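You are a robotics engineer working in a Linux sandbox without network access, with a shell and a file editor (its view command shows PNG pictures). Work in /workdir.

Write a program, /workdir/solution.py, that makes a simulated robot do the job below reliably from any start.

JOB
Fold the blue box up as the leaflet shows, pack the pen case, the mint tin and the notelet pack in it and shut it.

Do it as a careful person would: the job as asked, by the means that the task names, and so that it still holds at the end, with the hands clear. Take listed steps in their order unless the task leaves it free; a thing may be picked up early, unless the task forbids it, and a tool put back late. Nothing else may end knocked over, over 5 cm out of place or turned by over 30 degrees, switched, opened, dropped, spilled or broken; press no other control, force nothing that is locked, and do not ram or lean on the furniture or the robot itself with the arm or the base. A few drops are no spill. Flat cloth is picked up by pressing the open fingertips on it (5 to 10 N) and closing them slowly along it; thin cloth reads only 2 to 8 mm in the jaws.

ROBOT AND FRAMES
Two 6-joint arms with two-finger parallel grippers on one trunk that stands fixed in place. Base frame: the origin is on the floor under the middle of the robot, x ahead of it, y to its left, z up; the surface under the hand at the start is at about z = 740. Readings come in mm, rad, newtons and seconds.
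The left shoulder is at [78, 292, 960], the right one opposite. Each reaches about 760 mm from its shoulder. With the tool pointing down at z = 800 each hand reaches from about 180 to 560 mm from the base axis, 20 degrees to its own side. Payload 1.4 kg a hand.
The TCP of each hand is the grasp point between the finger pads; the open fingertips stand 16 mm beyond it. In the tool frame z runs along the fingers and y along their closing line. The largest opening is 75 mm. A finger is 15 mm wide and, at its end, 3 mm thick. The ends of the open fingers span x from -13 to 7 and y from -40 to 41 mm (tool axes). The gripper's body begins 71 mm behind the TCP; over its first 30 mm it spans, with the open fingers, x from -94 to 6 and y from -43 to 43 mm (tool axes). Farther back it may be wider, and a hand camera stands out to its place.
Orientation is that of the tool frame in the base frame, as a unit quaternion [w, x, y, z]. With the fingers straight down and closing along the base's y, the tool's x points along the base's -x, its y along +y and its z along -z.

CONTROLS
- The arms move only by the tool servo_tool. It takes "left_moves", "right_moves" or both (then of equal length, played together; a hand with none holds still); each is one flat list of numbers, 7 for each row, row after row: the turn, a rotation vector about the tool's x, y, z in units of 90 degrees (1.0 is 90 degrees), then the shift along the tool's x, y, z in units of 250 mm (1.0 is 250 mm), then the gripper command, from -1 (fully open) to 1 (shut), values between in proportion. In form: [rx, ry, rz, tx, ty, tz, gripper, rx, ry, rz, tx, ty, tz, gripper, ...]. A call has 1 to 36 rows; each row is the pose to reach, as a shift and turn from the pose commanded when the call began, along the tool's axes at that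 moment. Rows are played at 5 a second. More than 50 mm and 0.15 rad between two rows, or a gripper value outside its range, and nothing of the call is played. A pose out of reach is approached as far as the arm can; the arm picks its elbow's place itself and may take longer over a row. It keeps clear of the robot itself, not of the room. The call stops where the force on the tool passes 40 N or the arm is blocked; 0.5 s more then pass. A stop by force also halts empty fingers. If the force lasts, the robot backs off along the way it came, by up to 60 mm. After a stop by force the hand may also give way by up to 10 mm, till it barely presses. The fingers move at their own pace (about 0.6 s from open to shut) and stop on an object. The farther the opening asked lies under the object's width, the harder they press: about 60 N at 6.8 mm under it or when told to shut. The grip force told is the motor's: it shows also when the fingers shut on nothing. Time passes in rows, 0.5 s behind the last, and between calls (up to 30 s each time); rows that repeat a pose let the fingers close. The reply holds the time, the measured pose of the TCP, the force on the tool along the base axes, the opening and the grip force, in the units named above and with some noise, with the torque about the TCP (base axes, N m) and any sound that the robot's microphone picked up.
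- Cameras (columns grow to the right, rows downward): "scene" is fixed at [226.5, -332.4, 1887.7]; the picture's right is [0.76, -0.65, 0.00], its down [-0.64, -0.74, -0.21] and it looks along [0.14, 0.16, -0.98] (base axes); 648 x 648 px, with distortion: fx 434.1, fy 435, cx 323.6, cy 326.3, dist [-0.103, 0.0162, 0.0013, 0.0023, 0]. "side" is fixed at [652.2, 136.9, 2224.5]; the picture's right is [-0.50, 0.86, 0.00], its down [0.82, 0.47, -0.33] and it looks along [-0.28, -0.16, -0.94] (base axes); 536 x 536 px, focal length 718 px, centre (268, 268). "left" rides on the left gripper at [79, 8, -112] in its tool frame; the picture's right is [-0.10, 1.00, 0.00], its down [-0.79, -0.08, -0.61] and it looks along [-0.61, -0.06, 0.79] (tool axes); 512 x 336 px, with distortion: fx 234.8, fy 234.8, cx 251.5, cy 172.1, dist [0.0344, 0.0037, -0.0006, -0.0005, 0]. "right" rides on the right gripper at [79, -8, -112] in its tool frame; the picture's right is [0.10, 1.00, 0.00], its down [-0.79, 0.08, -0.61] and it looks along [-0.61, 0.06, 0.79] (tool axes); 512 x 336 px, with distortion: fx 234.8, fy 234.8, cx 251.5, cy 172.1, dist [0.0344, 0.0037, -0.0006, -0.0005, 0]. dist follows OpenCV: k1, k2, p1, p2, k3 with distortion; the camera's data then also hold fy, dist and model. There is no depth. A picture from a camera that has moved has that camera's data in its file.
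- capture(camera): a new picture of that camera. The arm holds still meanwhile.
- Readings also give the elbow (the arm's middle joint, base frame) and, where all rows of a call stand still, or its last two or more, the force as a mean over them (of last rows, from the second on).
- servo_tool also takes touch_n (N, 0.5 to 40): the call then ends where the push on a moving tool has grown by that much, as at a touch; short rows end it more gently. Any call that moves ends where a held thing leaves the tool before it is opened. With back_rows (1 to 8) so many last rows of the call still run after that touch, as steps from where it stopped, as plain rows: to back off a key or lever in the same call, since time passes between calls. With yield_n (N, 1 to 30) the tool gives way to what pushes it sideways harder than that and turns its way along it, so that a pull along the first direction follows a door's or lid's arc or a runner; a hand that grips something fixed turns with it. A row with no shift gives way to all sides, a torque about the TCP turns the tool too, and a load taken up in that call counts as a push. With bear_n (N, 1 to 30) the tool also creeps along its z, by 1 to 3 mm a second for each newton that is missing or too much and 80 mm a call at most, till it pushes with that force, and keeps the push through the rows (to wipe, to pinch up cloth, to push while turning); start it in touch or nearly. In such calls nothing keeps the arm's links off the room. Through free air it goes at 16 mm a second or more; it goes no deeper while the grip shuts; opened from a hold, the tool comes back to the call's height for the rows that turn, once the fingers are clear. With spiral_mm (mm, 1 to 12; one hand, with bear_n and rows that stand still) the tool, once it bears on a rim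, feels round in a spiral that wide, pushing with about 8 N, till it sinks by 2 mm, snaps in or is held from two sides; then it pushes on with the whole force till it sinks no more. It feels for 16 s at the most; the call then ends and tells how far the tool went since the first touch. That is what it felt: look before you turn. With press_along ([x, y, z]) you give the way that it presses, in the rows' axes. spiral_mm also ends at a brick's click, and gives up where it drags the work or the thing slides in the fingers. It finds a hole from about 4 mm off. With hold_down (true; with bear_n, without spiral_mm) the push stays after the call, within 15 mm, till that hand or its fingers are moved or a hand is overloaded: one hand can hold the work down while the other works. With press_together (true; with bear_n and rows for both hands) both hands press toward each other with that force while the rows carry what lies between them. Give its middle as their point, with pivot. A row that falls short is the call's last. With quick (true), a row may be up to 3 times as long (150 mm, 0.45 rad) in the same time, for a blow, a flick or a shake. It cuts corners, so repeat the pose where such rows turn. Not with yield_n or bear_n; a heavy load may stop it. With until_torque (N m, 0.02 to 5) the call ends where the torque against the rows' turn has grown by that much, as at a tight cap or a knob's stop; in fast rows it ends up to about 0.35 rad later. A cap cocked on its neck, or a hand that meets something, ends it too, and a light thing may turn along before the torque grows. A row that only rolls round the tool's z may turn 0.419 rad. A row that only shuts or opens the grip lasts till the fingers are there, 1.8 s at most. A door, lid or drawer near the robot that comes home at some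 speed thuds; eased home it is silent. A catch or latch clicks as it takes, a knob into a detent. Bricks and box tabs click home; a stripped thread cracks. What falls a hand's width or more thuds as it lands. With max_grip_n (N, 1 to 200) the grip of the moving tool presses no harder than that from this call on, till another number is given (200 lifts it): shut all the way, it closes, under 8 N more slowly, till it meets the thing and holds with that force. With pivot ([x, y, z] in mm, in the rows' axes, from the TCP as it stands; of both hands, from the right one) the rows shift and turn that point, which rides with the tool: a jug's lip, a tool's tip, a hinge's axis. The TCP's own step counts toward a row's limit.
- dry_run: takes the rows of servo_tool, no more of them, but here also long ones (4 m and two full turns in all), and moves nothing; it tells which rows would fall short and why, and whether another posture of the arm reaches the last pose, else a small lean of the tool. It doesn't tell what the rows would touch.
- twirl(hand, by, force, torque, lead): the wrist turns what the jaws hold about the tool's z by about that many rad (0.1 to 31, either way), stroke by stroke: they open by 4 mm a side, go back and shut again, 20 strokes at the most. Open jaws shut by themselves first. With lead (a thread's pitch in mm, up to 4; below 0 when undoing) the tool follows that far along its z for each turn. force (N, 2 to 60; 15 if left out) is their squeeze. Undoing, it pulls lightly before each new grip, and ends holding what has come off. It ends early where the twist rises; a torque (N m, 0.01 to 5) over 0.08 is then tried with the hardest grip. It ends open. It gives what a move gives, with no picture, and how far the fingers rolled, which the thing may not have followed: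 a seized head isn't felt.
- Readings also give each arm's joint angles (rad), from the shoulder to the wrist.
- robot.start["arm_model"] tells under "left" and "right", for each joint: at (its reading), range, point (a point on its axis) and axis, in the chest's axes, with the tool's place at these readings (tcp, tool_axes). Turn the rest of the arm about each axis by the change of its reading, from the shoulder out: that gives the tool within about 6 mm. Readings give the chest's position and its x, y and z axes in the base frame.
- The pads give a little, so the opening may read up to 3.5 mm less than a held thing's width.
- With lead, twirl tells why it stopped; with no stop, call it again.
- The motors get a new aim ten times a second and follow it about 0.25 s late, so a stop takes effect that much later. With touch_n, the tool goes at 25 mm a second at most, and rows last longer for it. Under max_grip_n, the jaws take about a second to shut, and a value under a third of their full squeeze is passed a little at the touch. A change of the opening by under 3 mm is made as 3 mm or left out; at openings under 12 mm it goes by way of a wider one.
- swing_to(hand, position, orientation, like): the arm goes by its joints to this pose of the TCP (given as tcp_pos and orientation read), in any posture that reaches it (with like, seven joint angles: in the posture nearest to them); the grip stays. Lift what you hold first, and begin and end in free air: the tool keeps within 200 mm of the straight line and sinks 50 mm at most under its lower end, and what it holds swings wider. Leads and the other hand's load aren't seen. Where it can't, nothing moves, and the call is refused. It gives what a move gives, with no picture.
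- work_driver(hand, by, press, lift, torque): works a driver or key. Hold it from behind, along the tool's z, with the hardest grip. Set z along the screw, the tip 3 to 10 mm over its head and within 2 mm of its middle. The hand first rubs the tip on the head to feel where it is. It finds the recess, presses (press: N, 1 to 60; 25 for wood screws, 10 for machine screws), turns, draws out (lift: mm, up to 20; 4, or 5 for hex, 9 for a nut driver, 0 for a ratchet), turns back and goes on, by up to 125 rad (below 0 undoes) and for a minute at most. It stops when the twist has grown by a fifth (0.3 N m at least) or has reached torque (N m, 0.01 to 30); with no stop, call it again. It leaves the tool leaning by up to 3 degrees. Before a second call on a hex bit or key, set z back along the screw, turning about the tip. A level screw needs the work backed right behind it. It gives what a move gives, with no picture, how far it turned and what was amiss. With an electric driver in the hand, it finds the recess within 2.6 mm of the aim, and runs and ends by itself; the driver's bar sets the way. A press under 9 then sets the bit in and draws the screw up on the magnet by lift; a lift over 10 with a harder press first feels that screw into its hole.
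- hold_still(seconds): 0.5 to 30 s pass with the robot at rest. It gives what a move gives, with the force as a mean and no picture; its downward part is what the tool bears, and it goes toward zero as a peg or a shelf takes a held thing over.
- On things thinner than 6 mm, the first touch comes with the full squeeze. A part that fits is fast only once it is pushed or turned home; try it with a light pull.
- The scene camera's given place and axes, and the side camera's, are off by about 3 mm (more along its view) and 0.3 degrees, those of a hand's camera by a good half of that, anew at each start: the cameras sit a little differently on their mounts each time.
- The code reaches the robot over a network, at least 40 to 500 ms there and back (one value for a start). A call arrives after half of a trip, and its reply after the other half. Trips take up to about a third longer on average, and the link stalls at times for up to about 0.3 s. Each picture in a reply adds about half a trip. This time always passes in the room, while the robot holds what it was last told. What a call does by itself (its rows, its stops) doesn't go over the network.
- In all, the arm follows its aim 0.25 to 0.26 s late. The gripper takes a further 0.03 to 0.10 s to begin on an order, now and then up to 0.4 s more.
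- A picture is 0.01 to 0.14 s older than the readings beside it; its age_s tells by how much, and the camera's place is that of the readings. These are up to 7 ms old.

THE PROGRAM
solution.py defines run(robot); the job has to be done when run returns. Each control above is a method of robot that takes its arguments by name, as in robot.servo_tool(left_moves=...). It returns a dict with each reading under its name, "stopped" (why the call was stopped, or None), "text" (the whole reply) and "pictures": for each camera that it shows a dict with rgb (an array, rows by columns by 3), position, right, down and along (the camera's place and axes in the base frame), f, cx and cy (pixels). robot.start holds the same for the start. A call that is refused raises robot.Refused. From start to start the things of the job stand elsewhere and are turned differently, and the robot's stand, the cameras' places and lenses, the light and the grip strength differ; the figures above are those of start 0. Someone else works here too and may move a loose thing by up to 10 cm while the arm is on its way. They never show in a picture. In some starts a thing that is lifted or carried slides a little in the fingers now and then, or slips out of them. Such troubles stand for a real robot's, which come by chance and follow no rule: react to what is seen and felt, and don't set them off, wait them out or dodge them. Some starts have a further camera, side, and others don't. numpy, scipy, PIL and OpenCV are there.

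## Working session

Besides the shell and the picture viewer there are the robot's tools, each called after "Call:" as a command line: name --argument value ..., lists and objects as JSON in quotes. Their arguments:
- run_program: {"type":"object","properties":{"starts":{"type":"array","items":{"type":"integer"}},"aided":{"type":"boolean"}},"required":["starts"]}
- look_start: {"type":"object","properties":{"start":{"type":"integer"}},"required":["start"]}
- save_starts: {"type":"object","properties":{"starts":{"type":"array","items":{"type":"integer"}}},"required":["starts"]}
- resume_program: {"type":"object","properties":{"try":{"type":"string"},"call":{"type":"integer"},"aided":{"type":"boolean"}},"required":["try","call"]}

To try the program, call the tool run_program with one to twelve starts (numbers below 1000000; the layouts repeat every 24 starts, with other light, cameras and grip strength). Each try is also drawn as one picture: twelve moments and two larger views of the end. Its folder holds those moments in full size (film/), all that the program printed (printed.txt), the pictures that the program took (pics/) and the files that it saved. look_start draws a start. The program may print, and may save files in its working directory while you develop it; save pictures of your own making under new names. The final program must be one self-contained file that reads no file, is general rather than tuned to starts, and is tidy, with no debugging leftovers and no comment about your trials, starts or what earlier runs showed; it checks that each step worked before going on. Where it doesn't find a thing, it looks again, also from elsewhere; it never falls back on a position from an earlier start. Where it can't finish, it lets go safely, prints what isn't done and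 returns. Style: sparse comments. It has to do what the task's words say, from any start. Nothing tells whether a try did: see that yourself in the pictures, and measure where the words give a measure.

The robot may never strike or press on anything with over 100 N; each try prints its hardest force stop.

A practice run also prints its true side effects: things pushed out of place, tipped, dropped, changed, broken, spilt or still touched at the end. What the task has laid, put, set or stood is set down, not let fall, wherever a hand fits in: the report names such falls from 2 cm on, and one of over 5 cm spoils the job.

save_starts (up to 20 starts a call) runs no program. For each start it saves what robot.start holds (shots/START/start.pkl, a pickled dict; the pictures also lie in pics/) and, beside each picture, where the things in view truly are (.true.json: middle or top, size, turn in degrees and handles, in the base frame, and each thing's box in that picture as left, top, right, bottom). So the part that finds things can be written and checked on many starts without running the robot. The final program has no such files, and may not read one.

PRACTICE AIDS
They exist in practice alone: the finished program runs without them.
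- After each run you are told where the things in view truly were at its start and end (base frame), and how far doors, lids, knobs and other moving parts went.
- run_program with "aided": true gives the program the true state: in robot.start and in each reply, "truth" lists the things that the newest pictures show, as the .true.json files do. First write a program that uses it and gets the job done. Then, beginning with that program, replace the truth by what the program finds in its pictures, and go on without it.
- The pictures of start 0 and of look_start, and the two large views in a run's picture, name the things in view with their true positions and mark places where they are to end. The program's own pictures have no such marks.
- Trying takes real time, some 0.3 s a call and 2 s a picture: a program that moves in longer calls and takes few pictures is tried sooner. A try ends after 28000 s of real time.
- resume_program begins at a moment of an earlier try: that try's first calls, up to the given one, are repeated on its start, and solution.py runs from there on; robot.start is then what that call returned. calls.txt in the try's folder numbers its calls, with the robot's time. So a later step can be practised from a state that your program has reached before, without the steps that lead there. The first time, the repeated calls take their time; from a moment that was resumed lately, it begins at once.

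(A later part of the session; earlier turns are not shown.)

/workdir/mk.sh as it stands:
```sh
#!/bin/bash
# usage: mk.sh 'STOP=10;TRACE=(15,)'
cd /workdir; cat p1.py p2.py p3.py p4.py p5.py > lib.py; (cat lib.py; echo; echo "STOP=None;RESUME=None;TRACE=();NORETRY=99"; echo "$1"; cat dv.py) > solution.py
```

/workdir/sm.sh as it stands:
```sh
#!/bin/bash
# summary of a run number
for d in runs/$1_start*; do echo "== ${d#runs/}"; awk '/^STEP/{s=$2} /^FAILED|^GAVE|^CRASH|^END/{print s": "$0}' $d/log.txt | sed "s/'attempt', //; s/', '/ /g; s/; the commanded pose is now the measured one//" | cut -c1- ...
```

```bash
cd /workdir && ls && ./sm.sh 065 | tail -60
```

```text
ag.py
aid.py
b.sh
bak
cal.pkl
cal.py
cal2.py
cal3.py
cal4.py
cb.py
cb2.py
cb3.py
cb4.py
core.py
dev.py
dv.py
e1.py
e2.py
e3.py
ed.py
ev.py
fing.py
fit2.py
fitcol.py
flat.py
geo.py
hk.py
it.py
kid.py
kin0.py
l.sh
l0.py
lg.sh
lib.py
lib0.py
lt.sh
mj.py
mk.sh
mock.py
mos.py
ms.sh
old
ov.py
p1.py
p2.py
p3.py
p4.py
p5.py
pics
q1.py
q2.py
q3.py
q4.py
q5.py
rf.py
rf2.py
rig1.py
runs
s1.py
s2.py
sh.py
shots
sm.sh
solution.py
stack.npy
stack.py
start0
t1.py
t2.py
t3.py
tab.py
v
x1.py
== 065_start48
6: FAILED 175 a pose is out of reach ['fold_side lift_side hook go move move']
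23: END ok 519 t 950 real 1851
END ok 519 t 950 real 1851
== 065_start49
5: FAILED 155 its edge does not come up ['fold_side lift_side']
23: END ok 605 t 1097 real 2022
END ok 605 t 1097 real 2022
== 065_start50
5: FAILED 160 its edge does not come up ['fold_side lift_side']
12: FAILED 372 its top does not bend ['raise_front']
12: FAILED 401 the fingers do not hold it ['raise_front check_grip']
12: FAILED 427 the fingers do not hold it ['raise_front check_grip']
23: END ok 663 t 1111 real 2156
END ok 663 t 1111 real 2156
== 065_start52
23: END ok 537 t 902 real 1788
END ok 537 t 902 real 1788
== 065_start54
23: END ok 495 t 1004 real 1891
END ok 495 t 1004 real 1891
== 065_start56
3: FAILED 45 the fingers do not hold it ['make_room pick pinch check_grip']
23: END ok 528 t 843 real 1657
END ok 528 t 843 real 1657
== 065_start57
3: FAILED 44 the fingers do not get round the mint tin ['make_room pick']
12: FAILED 331 stopped in row 6 (right hand): the force on the tool passed its limit at 40 N (the readings are from after the stop) ['raise_front go move move']
20: FAILED 517 the mint tin does not lie where it should ['pack put']
23: END ok 593 t 1099 real 2062
END ok 593 t 1099 real 2062
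== 065_start58
23: END ok 545 t 1024 real 1924
END ok 545 t 1024 real 1924
== 065_start60
5: FAILED 83 no hand reaches it ['fold_side lift_side choose']
10: FAILED 295 the box does not look as it should ['fold_ear crease straddle approach look']
10: FAILED 314 the box does not look as it should ['fold_ear crease straddle approach look']
23: END ok 582 t 991 real 1953
END ok 582 t 991 real 1953
== 065_start63
3: FAILED 72 the mint tin does not lie where it should ['make_room put']
5: FAILED 108 no hand reaches it ['fold_side lift_side choose']
23: END ok 541 t 947 real 1838
END ok 541 t 947 real 1838
== 065_start67
23: END ok 514 t 930 real 1822
END ok 514 t 930 real 1822
== 065_start92
5: FAILED 66 the fingers do not hold it ['fold_side lift_side check_grip']
23: END ok 483 t 818 real 1650
END ok 483 t 818 real 1650
```

```bash
cd /workdir && ./mk.sh '' && wc lib.py && sed -n 1,520p lib.py
```

```text
 1418  8148 68740 lib.py
import re
from collections import namedtuple
from contextlib import suppress
from functools import partial
from itertools import product

import cv2
import numpy as np
from scipy.ndimage import map_coordinates
from scipy.spatial import cKDTree
from scipy.spatial.transform import Rotation

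rad, deg, norm = np.radians, np.degrees, np.linalg.norm
X, Y, Z = np.eye(3)
ZERO = np.zeros(3)
TABLE = 740.0


class Failed(Exception):
    pass


def unit(v):
    return v / np.maximum(norm(v, axis=-1, keepdims=True), 1e-9)


def rotation(vector):
    return cv2.Rodrigues(np.array(vector, float))[0]


def turn(axis, degrees):
    return rotation(axis * rad(degrees))


def rotvec(R):
    v = np.array([R[2, 1] - R[1, 2], R[0, 2] - R[2, 0], R[1, 0] - R[0, 1]]) / 2
    if np.trace(R) < -0.9:
        return cv2.Rodrigues(np.ascontiguousarray(R))[0].ravel()
    return unit(v) * np.arctan2(norm(v), (np.trace(R) - 1) / 2)


# ---------------------------------------------------------------- arms

SIGN = {'left': 1, 'right': -1}
OTHER = {'left': 'right', 'right': 'left'}
LOW = np.array([-2.583, -0.87, 0.49, -1.536, 0.035, -2.059])
HIGH = np.array([3.019, 2.059, 3.054, 1.536, 3.107, 2.059])
UPPER, FORE, BEND, WRIST = 264.0, 252.24, 0.24017, 74.0
TOOL = np.array([44.0, 0, 166.3])
TIP, PAD = np.array([0, 0, 16.0]), np.array([6, 0, 16.0])
STIFFNESS = np.array([80, 80, 80, 12, 10, 10]) * 1000.0
SAG = np.array([0, 0.7, 1.5, 3, 0, 3]) / 1000
# Balls (x, y, z, radius in the tool frame) that enclose camera, wrist and gripper.
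BULK = np.array([(81, 0, -116, 26), (-44, 0, -166, 48), (-44, 0, -120, 46), (-60, 0, -36, 25), (0, 0, 0, 20)]
                + [(x, y, -85, 22) for x in (-90, 0) for y in (-43, 43)])
WRIST_MOTOR = 22 * np.eye(len(BULK))[1]


def forward(hand, q):
    """TCP, tool axes, and a point and the axis of each joint."""
    s = SIGN[hand]
    heading = rotation(-s * q[0] * Z)
    across = heading[:, 1]
    base = np.array([60, 300.0 * s, 960])
    shoulder = base + 20 * heading[:, 0]
    elbow = shoulder + UPPER * heading @ rotation(q[1] * Y) @ Z
    wrist = elbow + FORE * heading @ rotation((q[1] + q[2] - BEND) * Y) @ Z
    link = heading @ rotation((q[1] + q[2] + q[3]) * Y)
    centre = wrist + WRIST * link[:, 2]
    R = link @ rotation(-s * (q[4] - np.pi / 2) * X) @ rotation(-s * q[5] * Z)
    points = np.array([base, shoulder, elbow, wrist, centre, centre])
    axes = np.array([-s * Z, across, across, across, -s * link[:, 0], -s * R[:, 2]])
    return centre + R @ TOOL, R, points, axes


def misreading(hand, q, error):
    """What the joints stand beyond their readings: a fixed error, and the sag under the gripper's weight."""
    p, R, points, axes = forward(hand, q)
    return rad(error[:6] - SAG * np.cross(axes, p + R @ [-30, 0, -90] - points)[:, 2])


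def true_pose(hand, q, error):
    """The tool's frame, given the errors of the six joints and of the place of the arm's base."""
    p, R = forward(hand, q + misreading(hand, q, error))[:2]
    return Frame(p + error[6:], R)


def inverse(hand, p, R):
    """Joint angles for one pose of the TCP, or for an array of poses."""
    s = SIGN[hand]
    x, y, z = (p - R @ TOOL - [60, 300.0 * s, 960]).T
    heading = np.arctan2(y, x)
    ahead = np.cos(heading) * R.T[:, 0] + np.sin(heading) * R.T[:, 1]
    aside = np.cos(heading) * R.T[2, 1] - np.sin(heading) * R.T[2, 0]
    pitch = np.arctan2(ahead[2], R.T[2, 2]) % (2 * np.pi)
    front = np.cos(pitch) * ahead - np.sin(pitch) * R.T[:, 2]
    r, z = np.hypot(x, y) - 20 - WRIST * np.sin(pitch), z - WRIST * np.cos(pitch)
    elbow = np.arccos(np.clip((r * r + z * z - UPPER ** 2 - FORE ** 2) / (2 * UPPER * FORE), -1, 1))
    lift = np.arctan2(r, z) - np.arctan2(FORE * np.sin(elbow), UPPER + FORE * np.cos(elbow))
    return np.array([-s * heading, lift, elbow + BEND, pitch - lift - elbow - BEND,
                     np.pi / 2 + s * np.arcsin(np.clip(aside, -1, 1)), s * np.arctan2(front[1], front[0])]).T


def stride(hand, qa, qb):
    """The step between two postures, in rows."""
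    (pa, Ra, *_), (pb, Rb, *_) = forward(hand, qa), forward(hand, qb)
    return max(norm(pb - pa) / 35, norm(rotvec(Ra.T @ Rb)) / 0.125)


def margin(q):
    return deg(np.minimum((q - LOW) * [1, 1, 0.5, 1, 1, 1], HIGH - q).min(-1))


def body_gap(centres):
    """How far the balls keep from the robot's shelf and from its mast."""
    d = abs(centres[..., None, :] - [(0, 0, 841), (0, 0, 1200)]) - [(160, 435, 21), (52, 100, 400)]
    return (norm(np.maximum(d, 0), axis=-1).min(-1) - BULK[:, 3]).min(-1)


def tool(camera_side, lean=0):
    """Fingers down, the camera toward `camera_side`, the wrist leaning to that side."""
    x = unit(camera_side)
    return np.array([x, np.cross(-Z, x), -Z]).T @ turn(Y, -lean)


class Aim(namedtuple('Aim', 'point R width at force', defaults=(TIP, ZERO))):
    """The tool's point `at` is to lie at `point` and push there with `force`."""

    def joints(self, hand):
        return inverse(hand, self.point - self.R @ self.at, self.R)

    def bulk(self):
        return self.point[..., None, :] + (BULK[:, :3] - self.at) @ self.R.swapaxes(-1, -2)

    def ease(self, hand):
        """Room to spare: degrees at the joints' stops, or half the millimetres to the robot and the table."""
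        bulk = self.bulk()
        height = (bulk[..., :3, 2] - BULK[:3, 3]).min(-1) - TABLE
        return np.minimum(margin(self.joints(hand)), np.minimum(body_gap(bulk), height) / 2)

    def toward(self, other, t):
        mixed = [a + (b - a) * t for a, b in zip(self, other)]
        return Aim(*mixed)._replace(R=self.R @ rotation(rotvec(self.R.T @ other.R) * t))

    def within_reach(self, hand):
        aim = self
        for _ in range(12):
            q = aim.joints(hand)
            _, R, points, _ = forward(hand, q.clip(LOW + 0.05, HIGH - 0.05))
            aim = aim.but((points[0] - points[1]) / 2) if q[2] < LOW[2] + 0.2 else aim.but(R=R)
        return aim

    def but(self, shift=0, **changes):
        return self._replace(**{'point': self.point + shift, **changes})


class Frame(namedtuple('Frame', 'origin R')):
    """A place and axes, or an array of them; the axes may be mirrored."""

    def point(self, p):
        return self.origin + np.asarray(p, float) @ self.R.swapaxes(-1, -2)

    def local(self, p):
        return (p - self.origin) @ self.R

    def aim(self, p, R, width, at=PAD, force=ZERO):
        mirror = np.array([1, np.linalg.det(self.R.reshape(-1, 3, 3)[0]).round(), 1])
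        return Aim(self.point(p), self.R @ R * mirror, width, at * mirror, self.R @ force)

    def child(self, p, R):
        return Frame(self.point(p), self.R @ R)

    def hinged(self, pivot, axis, degrees):
        T = turn(axis, degrees)
        return self.child(pivot - T @ pivot, T)


HOME = Frame(ZERO, np.eye(3))


def stacked(frames):
    return Frame(*map(np.array, zip(*frames)))


# ---------------------------------------------------------------- the box

def across(*half):
    return list(half) + [(-u, v) for u, v in half[::-1]]


def panels():
    """name: (parent, a point of the crease, its axis, convex pieces), on the flat blank.

    x runs along the front wall toward the robot, y from the front wall to the lid.
    """
    table = {
        'base': (None, None, None, [across((96.5, -91.6), (96.5, 91.6))]),
        'front': ('base', (0, -91.6), -X, [across((96.8, -139.6), (96.8, -91.6))]),
        'top': ('front', (0, -139.6), -X, [across((94, -146.5), (94, -139.6))]),
        'inner': ('top', (0, -146.5), -X, [across((90.5, -193.3), (94, -146.5))]),
        'back': ('base', (0, 91.6), X, [across((96.5, 91.6), (96.5, 139.6))]),
        'lid': ('back', (0, 139.6), X, [across((92.1, 139.6), (92.1, 312.7))]),
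        'flap': ('lid', (0, 312.7), X, [across((87, 312.7), (75, 352.7))])}
    for s in (1, -1):
        def piece(*corners):
            return [[(s * u, v) for u, v in corners]]
        table['inner'][3].extend(piece((36.5, -193.3), (37.5, -196.5), (69.5, -196.5), (70.5, -193.3)))
        table['side', s] = 'base', (s * 96.5, 0), -s * Y, piece((96.5, -88.3), (144.5, -88.3), (144.5, 88.3), (96.5, 88.3))
        table['wing', s] = 'lid', (s * 92.1, 0), -s * Y, piece(
            (92.1, 147), (100, 148.5), (108, 154), (117, 164), (125, 177), (132, 190), (132, 291), (92.1, 306))
        for e, end in ((1, 143.7), (-1, 148.3)):
            table['ear', s, e] = ('side', s), (0, e * 88.3), e * X, piece(
                (99.6, e * 88.3), (99.6, e * end), (132.5, e * end), (142.8, e * (end - 19.5)), (142.8, e * 88.3))
    return table


PANELS = panels()
CARD = 3.0


def standing(x, y, yaw, mirror):
    flip = np.array([1, mirror, 1])
    return Frame(np.array([x, y, TABLE]) * flip, flip[:, None] * turn(Z, yaw))


def panel(box, name, angles):
    parent, crease, axis, _ = PANELS[name]
    if parent is None:
        return box
    frame = panel(box, parent, angles)
    return frame.hinged(np.array([*crease, CARD / 2]), axis, angles[name]) if name in angles else frame


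def wireframe():
    """Corners of each panel, and samples of its edges as (corner, next corner, share of the way, piece)."""
    corners, samples, first = {}, [], 0
    for name, (*_, pieces) in PANELS.items():
        corners[name] = np.array([(u, v, z) for piece in pieces for z in (0, CARD) for u, v in piece])
        for piece in pieces:
            n = len(piece)
            for face, k in product((0, n), range(n)):
                count = int(norm(np.subtract(piece[k], piece[k - 1])) / 3) + 1
                samples += [(first + face + k, first + face + (k - 1) % n, t, first) for t in np.linspace(0, 1, count + 1)]
            first += 2 * n
    a, b, share, piece = np.array(samples).T
    return corners, a.astype(int), b.astype(int), share[:, None], [np.flatnonzero(piece == p) for p in set(piece)]


CORNERS, EDGE_FROM, EDGE_TO, EDGE_SHARE, PIECES = wireframe()


def corners(box, angles):
    return np.concatenate([panel(box, name, angles).point(CORNERS[name]) for name in PANELS])


def along_edges(points):
    return points[EDGE_FROM] + (points[EDGE_TO] - points[EDGE_FROM]) * EDGE_SHARE


def drawn(pixels, shape, shown=None):
    mask = np.zeros(shape, np.uint8)
    for piece in PIECES:
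        piece = piece if shown is None else piece[shown[piece]]
        if len(piece) > 2:
            cv2.fillConvexPoly(mask, cv2.convexHull(np.int32(pixels[piece] * 16)), 1, shift=4)
    return mask


# ---------------------------------------------------------------- pictures

# Size, hues, and the least saturation without and with glare.
ITEMS = {'pen case': ((140, 40), (14, 35), (130, 70)),
         'mint tin': ((75, 45), (45, 90), (55, 30)),
         'notelet pack': ((80, 50), (-9, 9), (100, 55))}
ITEM_HEIGHT = 20
CELL = 2.5
PLACE = np.array([20, 20, 5])
FINE = 10, 7, 5, 4, 3, 2.5, 2, 2
COARSE = 20, 15, *FINE
MAP = np.stack(np.meshgrid(np.arange(0, 1100, CELL), np.arange(-750, 750, CELL), [TABLE]), -1)[:, :, 0]


def sample(image, pixels):
    return map_coordinates(image, [pixels[..., 1], pixels[..., 0]], order=1, mode='nearest')


def to_cells(points):
    return (points - MAP[0, 0])[..., :2] / CELL


def from_cells(cells):
    return MAP[0, 0] + np.append(cells, 0) * CELL


class View:
    """One picture, with the points where the blue card's outline shows against the table."""

    def __init__(self, camera, picture, joints=None):
        self.camera, self.joints = camera, joints
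        self.rgb = cv2.GaussianBlur(np.float32(picture['rgb']), (0, 0), 0.8)
        self.focal = np.array([picture['f'], picture.get('fy', picture['f'])])
        self.centre = np.array([picture['cx'], picture['cy']])
        self.dist = np.array(picture.get('dist', np.zeros(5)), float)
        u, _, vt = np.linalg.svd(np.array([picture[axis] for axis in ('right', 'down', 'along')]).T)
        self.given = Frame(np.array(picture['position'], float), u @ vt)
        red, green, blue = cv2.split(self.rgb)
        self.blue = (blue - red) / (blue + red + 10)
        self.card = (self.blue > 0.14) & (blue > green)
        self.rays, self.outward = self.outline(red)

    def outline(self, red):
        cut_edge = np.ones((13, 13) if self.camera in SIGN else (5, 5))
        rings = cv2.findContours(cv2.morphologyEx(np.uint8(self.card), cv2.MORPH_CLOSE, cut_edge),
                                 cv2.RETR_EXTERNAL, cv2.CHAIN_APPROX_NONE)[0]
        p = np.concatenate([np.zeros((1, 2))] + [ring[::3, 0] for ring in rings if len(ring) > 30])
        n = unit(np.stack([sample(cv2.Sobel(red, -1, *order), p) for order in ((1, 0), (0, 1))], -1))
        outside, inside = sample(red, p + 4 * n), sample(red, p - 2 * n)
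        clear = (outside > 1.9 * inside) & (outside > 50) & (p > 4).all(1) & (p + 5 < red.shape[::-1]).all(1)
        steps = np.arange(-3, 5.1, 0.5)
        rise = np.diff(sample(red, p[:, None] + n[:, None] * steps[:, None])).clip(1e-3) ** 3
        p = p + n * (rise @ (steps[1:] - 0.25) / rise.sum(1))[:, None]
        flat = cv2.undistortPoints(((p - self.centre) / self.focal)[:, None], np.eye(3), self.dist)[:, 0]
        return np.c_[flat, np.ones(len(p))][clear], n[clear]

    def frame(self, state):
        """Where the camera truly is, after the errors of its mount and of the arm that carries it."""
        error = state.get(('mount', self.camera), np.zeros(6))
        origin, R = self.given.point(error[:3]), self.given.R @ rotation(rad(error[3:]))
        if ('arm', self.camera) in state:
            p0, R0 = forward(self.camera, self.joints)[:2]
            p1, R1 = true_pose(self.camera, self.joints, state['arm', self.camera])
            origin, R = p1 + R1 @ R0.T @ (origin - p0), R1 @ R0.T @ R
        return Frame(origin, R)

    def pixels(self, state, points):
        x, y, z = np.moveaxis(self.frame(state).local(points), -1, 0)
        x, y = x / z.clip(1), y / z.clip(1)
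        k1, k2, p1, p2, k3 = self.dist
        r = x * x + y * y
        gain = 1 + r * (k1 + r * (k2 + r * k3)) + 2 * p1 * y + 2 * p2 * x
        pixels = np.stack([x * gain + p2 * r, y * gain + p1 * r], -1) * self.focal + self.centre
        return np.where(r[..., None] < 1.3 * norm(self.centre / self.focal) ** 2, pixels, -9)

    def from_above(self, state, image, height=0):
        return cv2.remap(np.float32(image), np.float32(self.pixels(state, MAP + height * Z)), None, cv2.INTER_LINEAR)

    def match(self, points):
        """For each outline point the nearest edge of the model's silhouette, and how far outside it lies."""
        places = along_edges(points)
        shown = places[:, 2] > 20
        pixels = places[:, :2] / places[:, 2:].clip(20) * self.focal + self.centre + 60
        size = np.array(self.blue.shape) + 120
        mask = drawn(2 * pixels, 2 * size, shown)
        normal = unit(np.cross(points[EDGE_FROM], points[EDGE_TO])[:, :2])
        side = sample(mask, 2 * pixels - 2 * normal).astype(int) - sample(mask, 2 * pixels + 2 * normal)
        rim = np.flatnonzero(shown & (side != 0) & (pixels > 0).all(1) & (pixels < size[::-1]).all(1))
        if not len(rim):
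            return np.zeros(len(self.rays), int), np.full(len(self.rays), 1e3)
        seen = self.rays[:, :2] * self.focal + self.centre + 60
        tree = cKDTree(np.c_[pixels, 12 * normal * side[:, None]][rim])
        nearest = rim[tree.query(np.c_[seen, 12 * self.outward])[1]]
        return nearest, norm(pixels[nearest] - seen, axis=1) * np.where(sample(mask, 2 * seen), -1, 1)

    def misfit(self, points, edges):
        lines = np.cross(points[EDGE_FROM[edges]], points[EDGE_TO[edges]])
        return (lines * self.rays).sum(1) / norm(lines[:, :2], axis=1).clip(1e-6) * self.focal[0]


def box_frame(state):
    return standing(*state['place'], state['mirror'])


def fit(state, views, spread, scales=FINE):
    """Adjust the entries named in `spread` till the model's outline lies on the pictures' outlines.

    Returns the new state, and for each picture the distances of its outline points from the model.
    """
    cuts = np.cumsum([np.size(s) for s in spread.values()])

    def changed(x):
        parts = zip(spread.items(), np.split(x, cuts[:-1]))
        return {**state, **{key: state.get(key, 0) + part.reshape(np.shape(s)) * s for (key, s), part in parts}}

    def seen(x):
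        now = changed(x)
        points = corners(box_frame(now), now)
        return [view.frame(now).local(points) for view in views]

    def misfits(x):
        return np.concatenate([view.misfit(points, match[0]) for view, points, match in zip(views, seen(x), matches)])

    x = np.zeros(cuts[-1])
    for scale in scales:
        matches = [view.match(points) for view, points in zip(views, seen(x))]
        weight = np.concatenate([0.2 / scale / (1 + (off / (1.5 * scale)) ** 2) ** 2 for _, off in matches])
        r = misfits(x)
        J = np.array([misfits(x + step) - r for step in np.eye(len(x)) * 1e-3]) * 1e3
        x -= np.linalg.solve(J * weight @ J.T + np.eye(len(x)), J * weight @ r + x)
    return changed(x), [view.match(points)[1] for view, points in zip(views, seen(x))]


def search_box(state, views):
    """The box's place, looked for all over the table in pictures of one camera."""
    card, bright = np.any([(view.card, view.rgb[..., 0] > 80) for view in views], 0)
    score = views[0].from_above(state, np.where(card, 1, -0.5 * bright))[::2, ::2]
    eye = views[0].frame(state).origin - box_frame(state).origin
    shape, half, best = along_edges(corners(HOME, state)), 78, (-1, None)
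    for yaw in range(0, 360, 4):
        points = shape @ standing(0, 0, yaw, state['mirror']).R.T
        points = eye + (points - eye) * eye[2] / (eye[2] - points[:, 2:])
        mask = drawn(points[:, :2] / (2 * CELL) + half, (2 * half + 1,) * 2)
        template = np.float32(2.0 * mask - cv2.dilate(mask, np.ones((7, 7))))
        _, share, _, cell = cv2.minMaxLoc(cv2.filter2D(score, -1, template / mask.sum(), borderType=cv2.BORDER_CONSTANT))
        if share > best[0]:
            x, y, _ = from_cells(2 * np.array(cell))
            best = share, np.array([x, y * state['mirror'], yaw])
    return best[1]


def likeness(views, state):
    points = corners(box_frame(state), state)
    return sum(np.exp(-view.match(view.frame(state).local(points))[1] ** 2 / 12).sum() for view in views)


def placed(state, views):
    return fit(state, [view for view in views if view.camera == 'scene'], {'place': PLACE}, COARSE)[0]


def refolded(state, views):
    """The state with those angles of the panels, tried one by one, that are clearly more like the pictures."""
    for _ in range(2):
        for name in filter(state.__contains__, PANELS):
            best = max(({**state, name: angle} for angle in range(0, 91, 6)), key=partial(likeness, views))
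            if likeness(views, best) > likeness(views, state) + 12:
                state = best
        state = placed(state, views)
    return state


def find_item(state, view, name, level=0):
    """The frame of the item (x along it) that lies `level` over the table, and by how much its size is off."""
    size, (low, high), saturations = ITEMS[name]
    hue, saturation, value = cv2.split(cv2.cvtColor(np.uint8(view.rgb), cv2.COLOR_RGB2HSV))
    tinted = saturation * (((hue.astype(int) - low) % 180 <= high - low) & (value > 30))
    tinted = cv2.morphologyEx(tinted, cv2.MORPH_OPEN, np.ones((3, 3)))
    layers = [np.float32(view.pixels(state, MAP + (level + height) * Z)) for height in (8, ITEM_HEIGHT)]
    best = None, np.inf
    for doubt, least in enumerate(saturations):
        footprint = np.all([cv2.remap(np.float32(tinted > least), layer, None, cv2.INTER_LINEAR) > 0.5 for layer in layers], 0)
        for ring in cv2.findContours(cv2.morphologyEx(np.uint8(footprint), cv2.MORPH_CLOSE, np.ones((7, 7))),
                                     cv2.RETR_EXTERNAL, cv2.CHAIN_APPROX_NONE)[0]:
            centre, sides, angle = cv2.minAreaRect(ring)
            error = abs(np.sort(sides)[::-1] * CELL + 1 - size).max() * (1 + doubt)
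            if cv2.contourArea(ring) * CELL ** 2 > 400 and error < best[1]:
                best = Frame(from_cells(centre), turn(Z, angle + 90 * (sides[0] < sides[1]))), error
    return best


def find_leaflet(state, views):
    """The middle of the leaflet's foot (x pointing behind it) and its half width, by its blue drawings."""
    blank = along_edges(corners(box_frame(state), state))
    ink = np.any([(view.blue > np.median(view.blue[view.rgb[..., 0] > 80]) + 0.11)
                  & (view.rgb[..., 2] > 0.9 * view.rgb[..., 1]) for view in views], 0)
    ink = np.uint8(views[0].from_above(state, ink) > 0.5)
    ink &= 1 - cv2.dilate(drawn(to_cells(blank), ink.shape), np.ones((9, 9)))
    points = MAP[(cv2.morphologyEx(ink, cv2.MORPH_OPEN, np.ones((5, 5))) > 0) & (MAP[..., 0] > blank[:, 0].mean() + 100)]
    if len(points) < 300:
        return Frame(X * (blank[:, 0].max() + 50), np.eye(3)), 600
    R = max((turn(Z, a) for a in range(-35, 36)), key=lambda R: (np.bincount(np.int32(points @ R[:, 0] / 8 + 99)) ** 2).sum())
    low, high = np.percentile(points @ R, [0.3, 99.7], axis=0)
    return Frame(R @ [low[0] - 15, (low[1] + high[1]) / 2, TABLE], R), (high[1] - low[1]) / 2 + 25


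def find_table_edge(state, view):
    """The x of the table's near edge, or of whatever hides it."""
    grey = np.log(view.from_above(state, view.rgb[..., 0]) + 10)[abs(MAP[:, 0, 1]) < 450]
    x, step = MAP[0, 2:-2, 0], grey[:, 4:] - grey[:, :-4]
    middle = corners(box_frame(state), state)[:, 0].mean()
    sharp = ((step > 0.1) & (grey[:, :-4] > 2.4)).mean(0) > 0.33
    return x[sharp & (x < middle - 50)].max(initial=100) - CELL


# ---------------------------------------------------------------- moving

class Arms:
    def __init__(self, robot):
        self.robot, self.reply = robot, robot.start
        self.state = {('arm', hand): np.zeros(9) for hand in SIGN}
        self.sent, self.aim, self.trim, self.adrift, self.clicks = {}, {}, {}, set(), 0
        self.adopt(*SIGN)

    def joints(self, hand):
        return np.delete(self.reply[hand + '_joint angles'], 2)

    def width(self, hand):
        return self.reply[hand + '_gripper_width']

    def pose(self, hand):
        return true_pose(hand, self.joints(hand), self.state['arm', hand])

    def lag(self, hand):
        return self.pose(hand).point(self.aim[hand].at) - self.aim[hand].point

    def adopt(self, *hands):
        for hand in hands:
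            width = self.aim[hand].width if hand in self.aim else self.width(hand)
            self.sent[hand], self.trim[hand] = self.joints(hand), ZERO
            self.aim[hand] = self.pose(hand).aim(TIP, np.eye(3), width, TIP)
            self.adrift.add(hand)

    def anchor(self, hand):
        """Rows count from the commanded pose, which a stop leaves only roughly known: name it outright."""
        if hand in self.adrift or norm(self.lag(hand)) > 22:
            p, R = forward(hand, self.sent[hand])[:2]
            with suppress(self.robot.Refused):
                self.heed(self.robot.swing_to(hand=hand, position=p.tolist(), like=np.insert(self.sent[hand], 2, 0).tolist(),
                                              orientation=np.roll(Rotation.from_matrix(R).as_quat(), 1).tolist()))
                self.adrift.discard(hand)

    def heed(self, reply):
```

```bash
cd /workdir && sed -n 520,960p lib.py
```

```text
    def heed(self, reply):
        self.reply = reply
        if reply['stopped']:
            self.adopt(*SIGN)
            raise Failed(reply['stopped'])

    def settle(self, hand, axes=1):
        """Make up, from now on, for what the joints' friction has left of the last move."""
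        self.trim[hand] = (self.trim[hand] - 0.8 * self.lag(hand)).clip(-8, 8) * axes

    def command(self, hand, aim):
        """Joint angles that lie beyond the aim by as much as the soft joints give under its force."""
        error = self.state['arm', hand]
        q = aim.but(self.trim[hand] - error[6:]).joints(hand)
        points, axes = forward(hand, q)[2:]
        give = np.cross(axes, aim.point - points) @ aim.force / STIFFNESS
        return (q + give - misreading(hand, q, error)).clip(LOW + 0.01, HIGH - 0.01)

    def rows(self, paths, step, swing):
        rows, now = [], {hand: self.aim[hand] for hand in paths}
        for k in range(max(map(len, paths.values()))):
            goal = {hand: path[min(k, len(path) - 1)] for hand, path in paths.items()}
            count = 1
            for hand, b in goal.items():
                a = now[hand]
                q = [self.command(hand, a.toward(b, t)) for t in np.linspace(0, 1, 5)]
                count = max(count, *[4 * stride(hand, *pair) for pair in zip(q, q[1:])], norm(b.force - a.force) / 6.1,
                            norm(b.point - a.point - a.R @ (b.at - a.at)) / step, deg(norm(rotvec(a.R.T @ b.R))) / swing)
            count = int(np.ceil(count))
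            rows += [{hand: now[hand].toward(goal[hand], i / count) for hand in paths} for i in range(1, count + 1)]
            now = goal
        return rows

    def play(self, rows, options):
        moves = {}
        for hand in rows[0]:
            start, flat = Frame(*forward(hand, self.sent[hand])[:2]), []
            for row in rows:
                last, q = self.sent[hand], self.command(hand, row[hand])
                self.aim[hand], self.sent[hand] = row[hand], last + (q - last) / max(stride(hand, last, q) / 1.1, 1)
                p, R = forward(hand, self.sent[hand])[:2]
                grip = np.clip(1 - row[hand].width / 37.5, -1, 1)
                flat += [*rotvec(start.R.T @ R) / (np.pi / 2), *start.local(p) / 250, grip]
            moves[hand + '_moves'] = [float(value) for value in flat]
        try:
            self.reply = self.robot.servo_tool(**moves, **options)
        except self.robot.Refused as refusal:
            self.adopt(*rows[0])
            raise Failed(refusal)
        self.clicks += self.reply['text'].count('click')

    def move(self, paths, step=35, swing=8, rest=0, carrying=False, **options):
        """Play {hand: [Aim, ...]}. Card that slips off a finger does not end it, unless it is being carried."""
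        rows, short = self.rows(paths, step, swing), 0
        rows += rows[-1:] * rest
        if min(margin(aim.joints(hand)) for row in rows for hand, aim in row.items()) < -6:
            raise Failed('a pose is out of reach')
        while rows:
            self.play(rows[:36], options)
            stopped, text = self.reply['stopped'], self.reply['text']
            played = min(36, len(rows), *map(int, re.findall(r'(?:stopped in|can:) row (\d+)', text)))
            last, rows = rows[played - 1], rows[played:]
            if stopped:
                meant = {**self.aim, **last}
                self.adopt(*SIGN)
                if carrying or 'left the tool' not in text:
                    raise Failed(stopped)
                self.move({hand: [aim] for hand, aim in meant.items()}, step=step, swing=swing)
            for distance in re.findall(r'short by ([\d.]+)', text) * (not stopped):
                short += float(distance)
                if short > 13:
                    self.adopt(*last)
                    raise Failed('the arm fell short')
                self.aim.update(last)
                self.sent.update({hand: self.command(hand, aim) for hand, aim in last.items()})
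                self.adrift.update(last)

    def go(self, hand, *aims, **options):
        self.move({hand: aims}, **options)

    def wait(self, seconds):
        self.heed(self.robot.hold_still(seconds=seconds))

    def route(self, hand, aim, obstacles, balls=BULK):
        """A way by the joints, raised where the fingertips would sink or the balls would touch an obstacle."""
        now, way, heights = self.aim[hand], [], []
        qa, qb = now.joints(hand), aim.joints(hand)
        for t in np.linspace(0, 1, int(max(abs(qb - qa).max() / 0.22, norm(aim.point - now.point) / 55)) + 2)[1:-1]:
            between, pose = now.toward(aim, t), Frame(*forward(hand, qa + (qb - qa) * t)[:2])
            way.append(between.but(R=pose.R, point=pose.point(between.at)))
            x, y, z = (obstacles[:, None] - pose.point(balls[:, :3])).T
            reach = (balls[:, 3:] + 12) ** 2 - x * x - y * y
            lift = (z + np.sqrt(reach.clip(0)))[reach > 0].max(initial=-np.inf)
            heights.append(max(between.point[2], way[-1].point[2] + lift))
        self.trim[hand] = ZERO
        return [a.but(Z * (max(heights[max(k - 1, 0):k + 2]) - a.point[2])).within_reach(hand)
                for k, a in enumerate(way)] + [aim]

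    def view(self, camera):
        picture = self.robot.capture(camera=camera)['pictures'][camera]
        return View(camera, picture, self.joints(camera) if camera in SIGN else None)


# ---------------------------------------------------------------- poses, on one box or on an array of them

# Places in a cross-section are complex numbers, y + iz.
FRONT, BACK, WALL, LID = -91.6 + 1.5j, 91.6 + 1.5j, 48, 173.1
FORE_FINGER, HIND_FINGER = 1, -1
SHUT = dict.fromkeys(list(PANELS)[1:], 90)
SLOTS = {'pen case': (0, 42, 0), 'mint tin': (-42, -28, 90), 'notelet pack': (42, -28, 90)}
GRASPS = list(product((0, 12, -12), (0, 15, -15, 28, -30, 42)))
Fold = namedtuple('Fold', 'panel ways lies start end away grip')


def arc(degrees):
    return np.exp(1j * rad(degrees))


def tip(frame, place, tilt=0, width=0, finger=0, push=0, lean=15, x=10):
    """One fingertip, or the middle of both, in a cross-section; the jaws close in that plane."""
    return frame.aim([x, place.real, place.imag], turn(X, tilt) @ tool(X, lean), width,
                     PAD + finger * width / 2 * Y, np.array([0, push.real, push.imag]))


def side_crease(s, camera, v, box):
    return box.child([s * 96.5, v, 0], np.array([camera * Y, -s * X, Z]).T)


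def top_crease(box):
    return box.child([0, -145, 0], np.eye(3))


def on_side(crease, lean, box, angle=90, away=0):
    return tip(crease(box), 1.5j - (14 + away) * arc(-angle), 90 - angle, push=-4j * (angle > 125), lean=lean)


def on_ear(s, e, flip, lean, box, angle, away=0):
    along = turn(Z, s * e * angle) @ (e * Y)
    return box.aim([s * 97.5, e * 88.3, 24 + away] + along * (36 + 6 * flip), tool(along * flip, lean), 0)


def on_front(box, away=0):
    return tip(box, complex(-88.2, 22 + away))


def on_wing(s, lean, angles, box, angle, away=0):
    R = np.array([-s * X, -s * Z, -Y]).T @ turn(Y, -lean)
    return panel(box, ('wing', s), {**angles, ('wing', s): angle}).aim([s * 110, 278 + away, 1.5], R, 0)


def on_lid(back, lid, place):
    return BACK + WALL * arc(back) + place * arc(back + lid)


def on_flap(x, lean, angles, box, angle, away=0):
    """The lid is drawn down as the flap turns, which keeps the forearm off the tray."""
    back, lid = [np.interp(angle, (75, 135), (angles[name], low)) for name, low in (('back', 26), ('lid', -3))]
    return tip(box, on_lid(back, lid, LID + (12 + away) * arc(angle)), back + lid + angle - 90, lean=lean, x=x)


def under_lid(box, back, lid, place, tilt, width=0, force=0):
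    return tip(box, on_lid(back, lid, place - 1.5j), tilt, width, HIND_FINGER, 1j * force * arc(back + lid))


def astride(box, lid, flap, on_top, below, push=0):
    """One finger on the lid and one on its flap, so far from the crease between them."""
    hind, fore = on_lid(90, lid, LID - on_top - 1.5j), on_lid(90, lid, LID + (below - 1.5j) * arc(flap))
    return tip(box, hind, np.angle(hind - fore, deg=True), abs(hind - fore), HIND_FINGER, push, x=-20)


def on_item(tilt, lean, flip, item, away=0):
    """Well above the item, the fingers keep off the robot's shelf."""
    aim = item.aim([0, 0, 5 + abs(tilt) / 3 + (lean / 22) ** 2 + away], turn(Z, flip) @ turn(X, tilt) @ tool(X, lean), 0, TIP)
    return aim.but((235 - aim.point[..., :1]).clip(0) * X * (away > 40))


def balls_of(name):
    length, width = ITEMS[name][0]
    return np.array([(x * (length - width) / 2, 0, 0, 0.65 * width) for x in np.linspace(-1, 1, 4)])


def around(pose, start, angle, box, away=0):
    """The jaws round a panel that lies at `angle`, already turned as for `start`."""
    return pose(box, start, away).but(point=pose(box, angle, away).point)


def stages(fold, box, pose):
    return ([around(pose, fold.start, fold.lies, box, away) for away in (0, fold.away)] + [pose(box, 85, fold.away)]
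            + [pose(box, angle) for angle in np.linspace(fold.start, fold.end, 5)])


# ---------------------------------------------------------------- finding and holding

STANCES = (250, 330), (330, 150), (400, 400)


def apart(place, other):
    return norm((place - other) * [1, 1, 3], axis=-1)


class Bench(Arms):
    def __init__(self, robot):
        super().__init__(robot)
        self.state.update(mirror=1, place=np.array([400.0, 0, 180]))
        self.leaflet, self.leaflet_width = Frame(X * 700, np.eye(3)), 600
        self.items, self.ends, self.laden, self.ample = {}, (-490, 490), None, 10

    @property
    def box(self):
        return box_frame(self.state)

    def at(self, place):
        return standing(*place, self.state['mirror'])

    def room(self, points, radius=0):
        """How far points keep from the leaflet, which leans back, and from the ends of the table."""
        x, y, z = np.moveaxis(self.leaflet.local(points), -1, 0)
        gap = np.maximum(0.87 * -x + 0.45 * z, abs(y) - self.leaflet_width)
        return (np.min([gap, points[..., 1] - self.ends[0], self.ends[1] - points[..., 1]], 0) - radius).min(-1)

    def ease(self, hand, *aims):
        """The least room to spare at these aims, and at the poses that are commanded to push hard there."""
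        def own_side(aim):
            return (aim.bulk()[..., 1] * SIGN[hand]).min(-1) + 220

        pushed = [Frame(*forward(hand, self.command(hand, aim))[:2]) for aim in aims if abs(aim.force).max() > 15]
        return np.min([gap for aim in aims for gap in (aim.ease(hand), self.room(aim.bulk(), BULK[:, 3] + WRIST_MOTOR) / 2, own_side(aim) / 2)]
                      + [body_gap(pose.point(BULK[:, :3])) / 2 for pose in pushed], 0)

    def choose(self, ways, aims, least=-2):
        """The first of (hand, pose) whose aims are well within reach, else the least cramped."""
        ease = [min(self.ease(hand, *aims(pose)), self.ample) for hand, pose in ways]
        if max(ease, default=-9) < least:
            raise Failed('no hand reaches it')
        return ways[np.argmax(ease)]

    def obstacles(self):
        tops = [item.point(balls_of(name)[:, :3] + [0, y, ITEM_HEIGHT]) for name, item in self.items.items() for y in (-20, 20)]
        leaflet = [(0.5 * up, y, 0.87 * up) for up in range(0, 301, 30) for y in np.linspace(-1, 1, 16) * self.leaflet_width]
        return np.concatenate([along_edges(corners(self.box, self.state))[::3], self.leaflet.point(leaflet), *tops])

    def travel(self, hand, aim, balls=BULK, **options):
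        self.go(hand, *self.route(hand, aim, self.obstacles(), balls), **options)
        self.anchor(hand)

    def park(self, *hands, stance=STANCES[0]):
        aims = {hand: Aim(np.array([*stance, 950]) * [1, SIGN[hand], 1], tool(-X), 75) for hand in hands}
        paths = {hand: self.route(hand, aim, self.obstacles()) for hand, aim in aims.items()
                 if norm(aim.point - self.aim[hand].point) > 1}
        if paths:
            self.move(paths)

    def let_go(self, hand, opening=24, away=70):
        aim = self.aim[hand].but(force=ZERO)
        wide = aim.but(width=min(self.width(hand) + opening, 75))
        self.go(hand, aim, wide, rest=2 * (opening > 0))
        self.go(hand, wide.but(-away * unit(aim.R @ [0.1, 0, 1] - 0.3 * Z)), step=25)

    def rise(self, hand):
        if self.pose(hand).point(TIP)[2] < TABLE + 65:
            self.go(hand, self.aim[hand].but(65 * Z), step=20)

    def withdraw(self):
        hand, self.laden = self.laden, None
        if hand and self.width(hand) > 15:
            with suppress(Failed):
                self.go(hand, self.aim[hand].but((TABLE + 5 - self.aim[hand].point[2]) * Z), step=5, touch_n=10)
        for retreat, hand in product((self.let_go, self.rise, self.park), sorted(SIGN, key=lambda hand: -self.aim[hand].point[2])):
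            with suppress(Failed):
                retreat(hand)

    def agreement(self, state, views, offs):
        """How much blue outline lies on the model's, against what lies outside it and in front of the leaflet."""
        explained = stray = 0
        for view, off in zip(views, offs):
            eye, R = view.frame(state)
            rays = view.rays @ R.T
            spots = eye + rays * (eye[2] - TABLE) / (-rays[:, 2:]).clip(0.01)
            explained += sum(abs(off) < 4)
            stray += sum((off >= 4) & (self.room(spots[:, None]) > 0))
        return explained / (explained + stray + 8)

    def believe(self, views, spread, guess=None, scales=FINE):
        state, offs = fit(placed(guess or self.state, views), views, spread, scales)
        agrees = self.agreement(state, views, offs) > 0.65
        if agrees:
            self.state.update(state)
        return agrees

    def spread(self, loose=()):
        return {'place': PLACE, **{name: 15 if name in loose else 1.5 for name in PANELS if name in self.state}}

    def look(self, hand, loose=()):
        if not self.believe([self.view(hand), self.view('scene')], self.spread(loose)):
            raise Failed('the box does not look as it should')

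    def confirm(self, hand, name):
        meant = self.state[name]
        self.look(hand, [key for key, (parent, *_) in PANELS.items() if name in (key, parent)])
        if self.state[name] < meant - 25:
            raise Failed('it springs back')
        self.state[name] = meant

    def find_box(self):
        views = []
        for stance in STANCES[1], STANCES[0], STANCES[2]:
            self.park(*SIGN, stance=stance)
            views.append(self.view('scene'))
            if views[1:]:
                guess = max((refolded({**self.state, 'place': place}, views)
                             for place in (self.state['place'], search_box(self.state, views))), key=partial(likeness, views))
                if ('mount', 'scene') not in self.state:
                    self.leaflet, self.leaflet_width = find_leaflet(guess, views)
                if self.believe(views, self.spread(), guess):
                    return views
        raise Failed('the box is not to be seen')

    def locate(self, name):
        found = []
        for stance in STANCES:
            self.park(*SIGN, stance=stance)
            for camera in sorted(self.robot.start['pictures'], key=lambda camera: camera in SIGN):
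                found.append(find_item(self.state, self.view(camera), name))
                if found[-1][1] < 14:
                    return found[-1][0]
        item, error = min(found, key=lambda find: find[1])
        if error > 45:
            raise Failed(f'the {name} is not to be seen')
        return item

    def approach(self, hand, hover, loose=()):
        """Go to hover(box), and look from there till the box is where it was thought to be."""
        for _ in range(3):
            self.travel(hand, hover(self.box))
            self.look(hand, loose)
            if norm(hover(self.box).point - self.aim[hand].point) < 20:
                return self.go(hand, hover(self.box))
        raise Failed('the box keeps moving')

    def check_grip(self, hand, thickness):
        if not thickness - 2.2 - thickness / 12 < self.width(hand) < thickness + 4:
            raise Failed('the fingers do not hold it')

    def straddle(self, hand, pose, away, force, opening=56, loose=()):
        self.approach(hand, lambda box: pose(box, away=away).but(width=opening), loose)
        self.go(hand, pose(self.box, away=8).but(width=opening), step=22, max_grip_n=force)
        self.settle(hand)
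        self.go(hand, pose(self.box).but(width=opening))

    def pinch(self, hand, aim, thickness=CARD):
        self.go(hand, aim, step=10, rest=3)
        if self.width(hand) > thickness + 0.5:
            self.wait(1)
        self.check_grip(hand, thickness)

    def hold_down(self, hand, v, force):
        def pose(box, height, push=0):
            return tip(box, complex(v, CARD + height), -20 * np.sign(v), push=-1j * push)
        if not self.aim[hand].force.any():
            self.approach(hand, partial(pose, height=75))
            self.go(hand, pose(self.box, 8), step=28)
            self.go(hand, pose(self.box, -2), pose(self.box, 0, force), step=6)

    def hold_tray(self):
        if not self.aim[self.front].force.any():
            self.straddle(self.front, on_front, 60, 200, opening=36)
            self.pinch(self.front, on_front(self.box), 9)
        self.go(self.front, on_front(self.box).but(force=-6 * Z))

    def release(self, hand):
        if self.aim[hand].force.any():
            self.let_go(hand, opening=24 * (self.width(hand) > 1.5))

    def drag(self, hand, pose, goal):
        self.go(hand, *[pose(self.at(place)) for place in np.linspace(self.state['place'], goal, 4)],
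                step=18, swing=4, carrying=True)
        self.state['place'] = goal

    def grasp_ease(self, hand, grasp, item):
        return np.maximum(*[self.ease(hand, on_item(*grasp, flip, item), on_item(*grasp, flip, item, 70)) for flip in (0, 180)])

    def inspect(self, hand, name, over):
        """Look for the item from a little beside `over`, so that all of it is in the picture."""
        self.travel(hand, over.but(over.R[:, 0] * [20, 20, 0], width=75).within_reach(hand))
        item, error = find_item(self.state, self.view(hand), name)
        if error > 45:
            raise Failed(f'the {name} has gone')
        return item, error

    def pick(self, name, goal=None):
        """Take the item in a way that also suits its goal; returns the hand and its tilt and lean."""
        width = ITEMS[name][0][1]
        item = self.items.pop(name, None) or self.locate(name)
        for _ in range(4):
            hands = sorted(SIGN, key=lambda hand: -SIGN[hand] * item.origin[1])
            ways = [(hand, partial(on_item, *grasp, flip + skew))
                    for skew, grasp, hand, flip in product((0,) if goal else (0, 25, -25), GRASPS, hands, (0, 180))
                    if goal is None or self.grasp_ease(hand, grasp, goal) > 6]
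            hand, pose = self.choose(ways, lambda pose: [pose(item), pose(item, 70)])
            self.park(OTHER[hand])
            before, item = item, self.inspect(hand, name, pose(item, 70))[0]
            if norm(item.origin - before.origin) < 15 and abs(item.R[:, 0] @ before.R[:, 0]) > 0.95:
                break
        else:
            raise Failed(f'the {name} keeps moving')
        item = item.hinged(ZERO, Z, 180 * (item.R[:, 0] @ before.R[:, 0] < 0))
        self.go(hand, *[pose(item, away).but(width=width + 25) for away in (60, 24)], step=22, max_grip_n=35)
        self.settle(hand)
        self.go(hand, pose(item).but(width=width + 25), step=12)
        if self.lag(hand)[2] > 6:
            raise Failed(f'the fingers do not get round the {name}')
        self.pinch(hand, pose(item), width)
        self.laden = hand
        self.go(hand, pose(item, 20), step=12, carrying=True)
        return hand, pose.args[:2]

    def put(self, name, hand, grasp, spot, away):
        """Set the item down at spot(box), coming down from so far above."""
        width = ITEMS[name][0][1]
        pose = self.choose([(hand, partial(on_item, *grasp, flip)) for flip in (0, 180)],
                           lambda pose: [pose(spot(self.box)), pose(spot(self.box), away)])[1]
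        self.travel(hand, pose(spot(self.box), away), np.r_[BULK, balls_of(name)], step=28, carrying=True)
        self.check_grip(hand, width)
        view = self.view(hand)
        self.believe([view, self.view('scene')], self.spread())
        held, error = find_item(self.state, view, name, away)
        slid = (held.origin - self.pose(hand).point(TIP)) * [1, 1, 0] if error < 10 else ZERO
        self.go(hand, *[pose(spot(self.box), height).but(-slid) for height in (away, min(away, 24))], step=18, carrying=True)
        self.settle(hand)
        self.go(hand, pose(spot(self.box), -1).but(-slid), step=8, carrying=True)
        self.go(hand, self.aim[hand].but(width=width + 12), rest=2)
        self.laden = None
        self.go(hand, self.aim[hand].but(70 * Z), step=20)
        item, error = self.inspect(hand, name, pose(spot(self.box), 80))
        if norm((item.origin - spot(self.box).origin)[:2]) > 14 + error / 2:
            raise Failed(f'the {name} does not lie where it should')
        self.items[name] = spot(self.box)


# ---------------------------------------------------------------- the job
```

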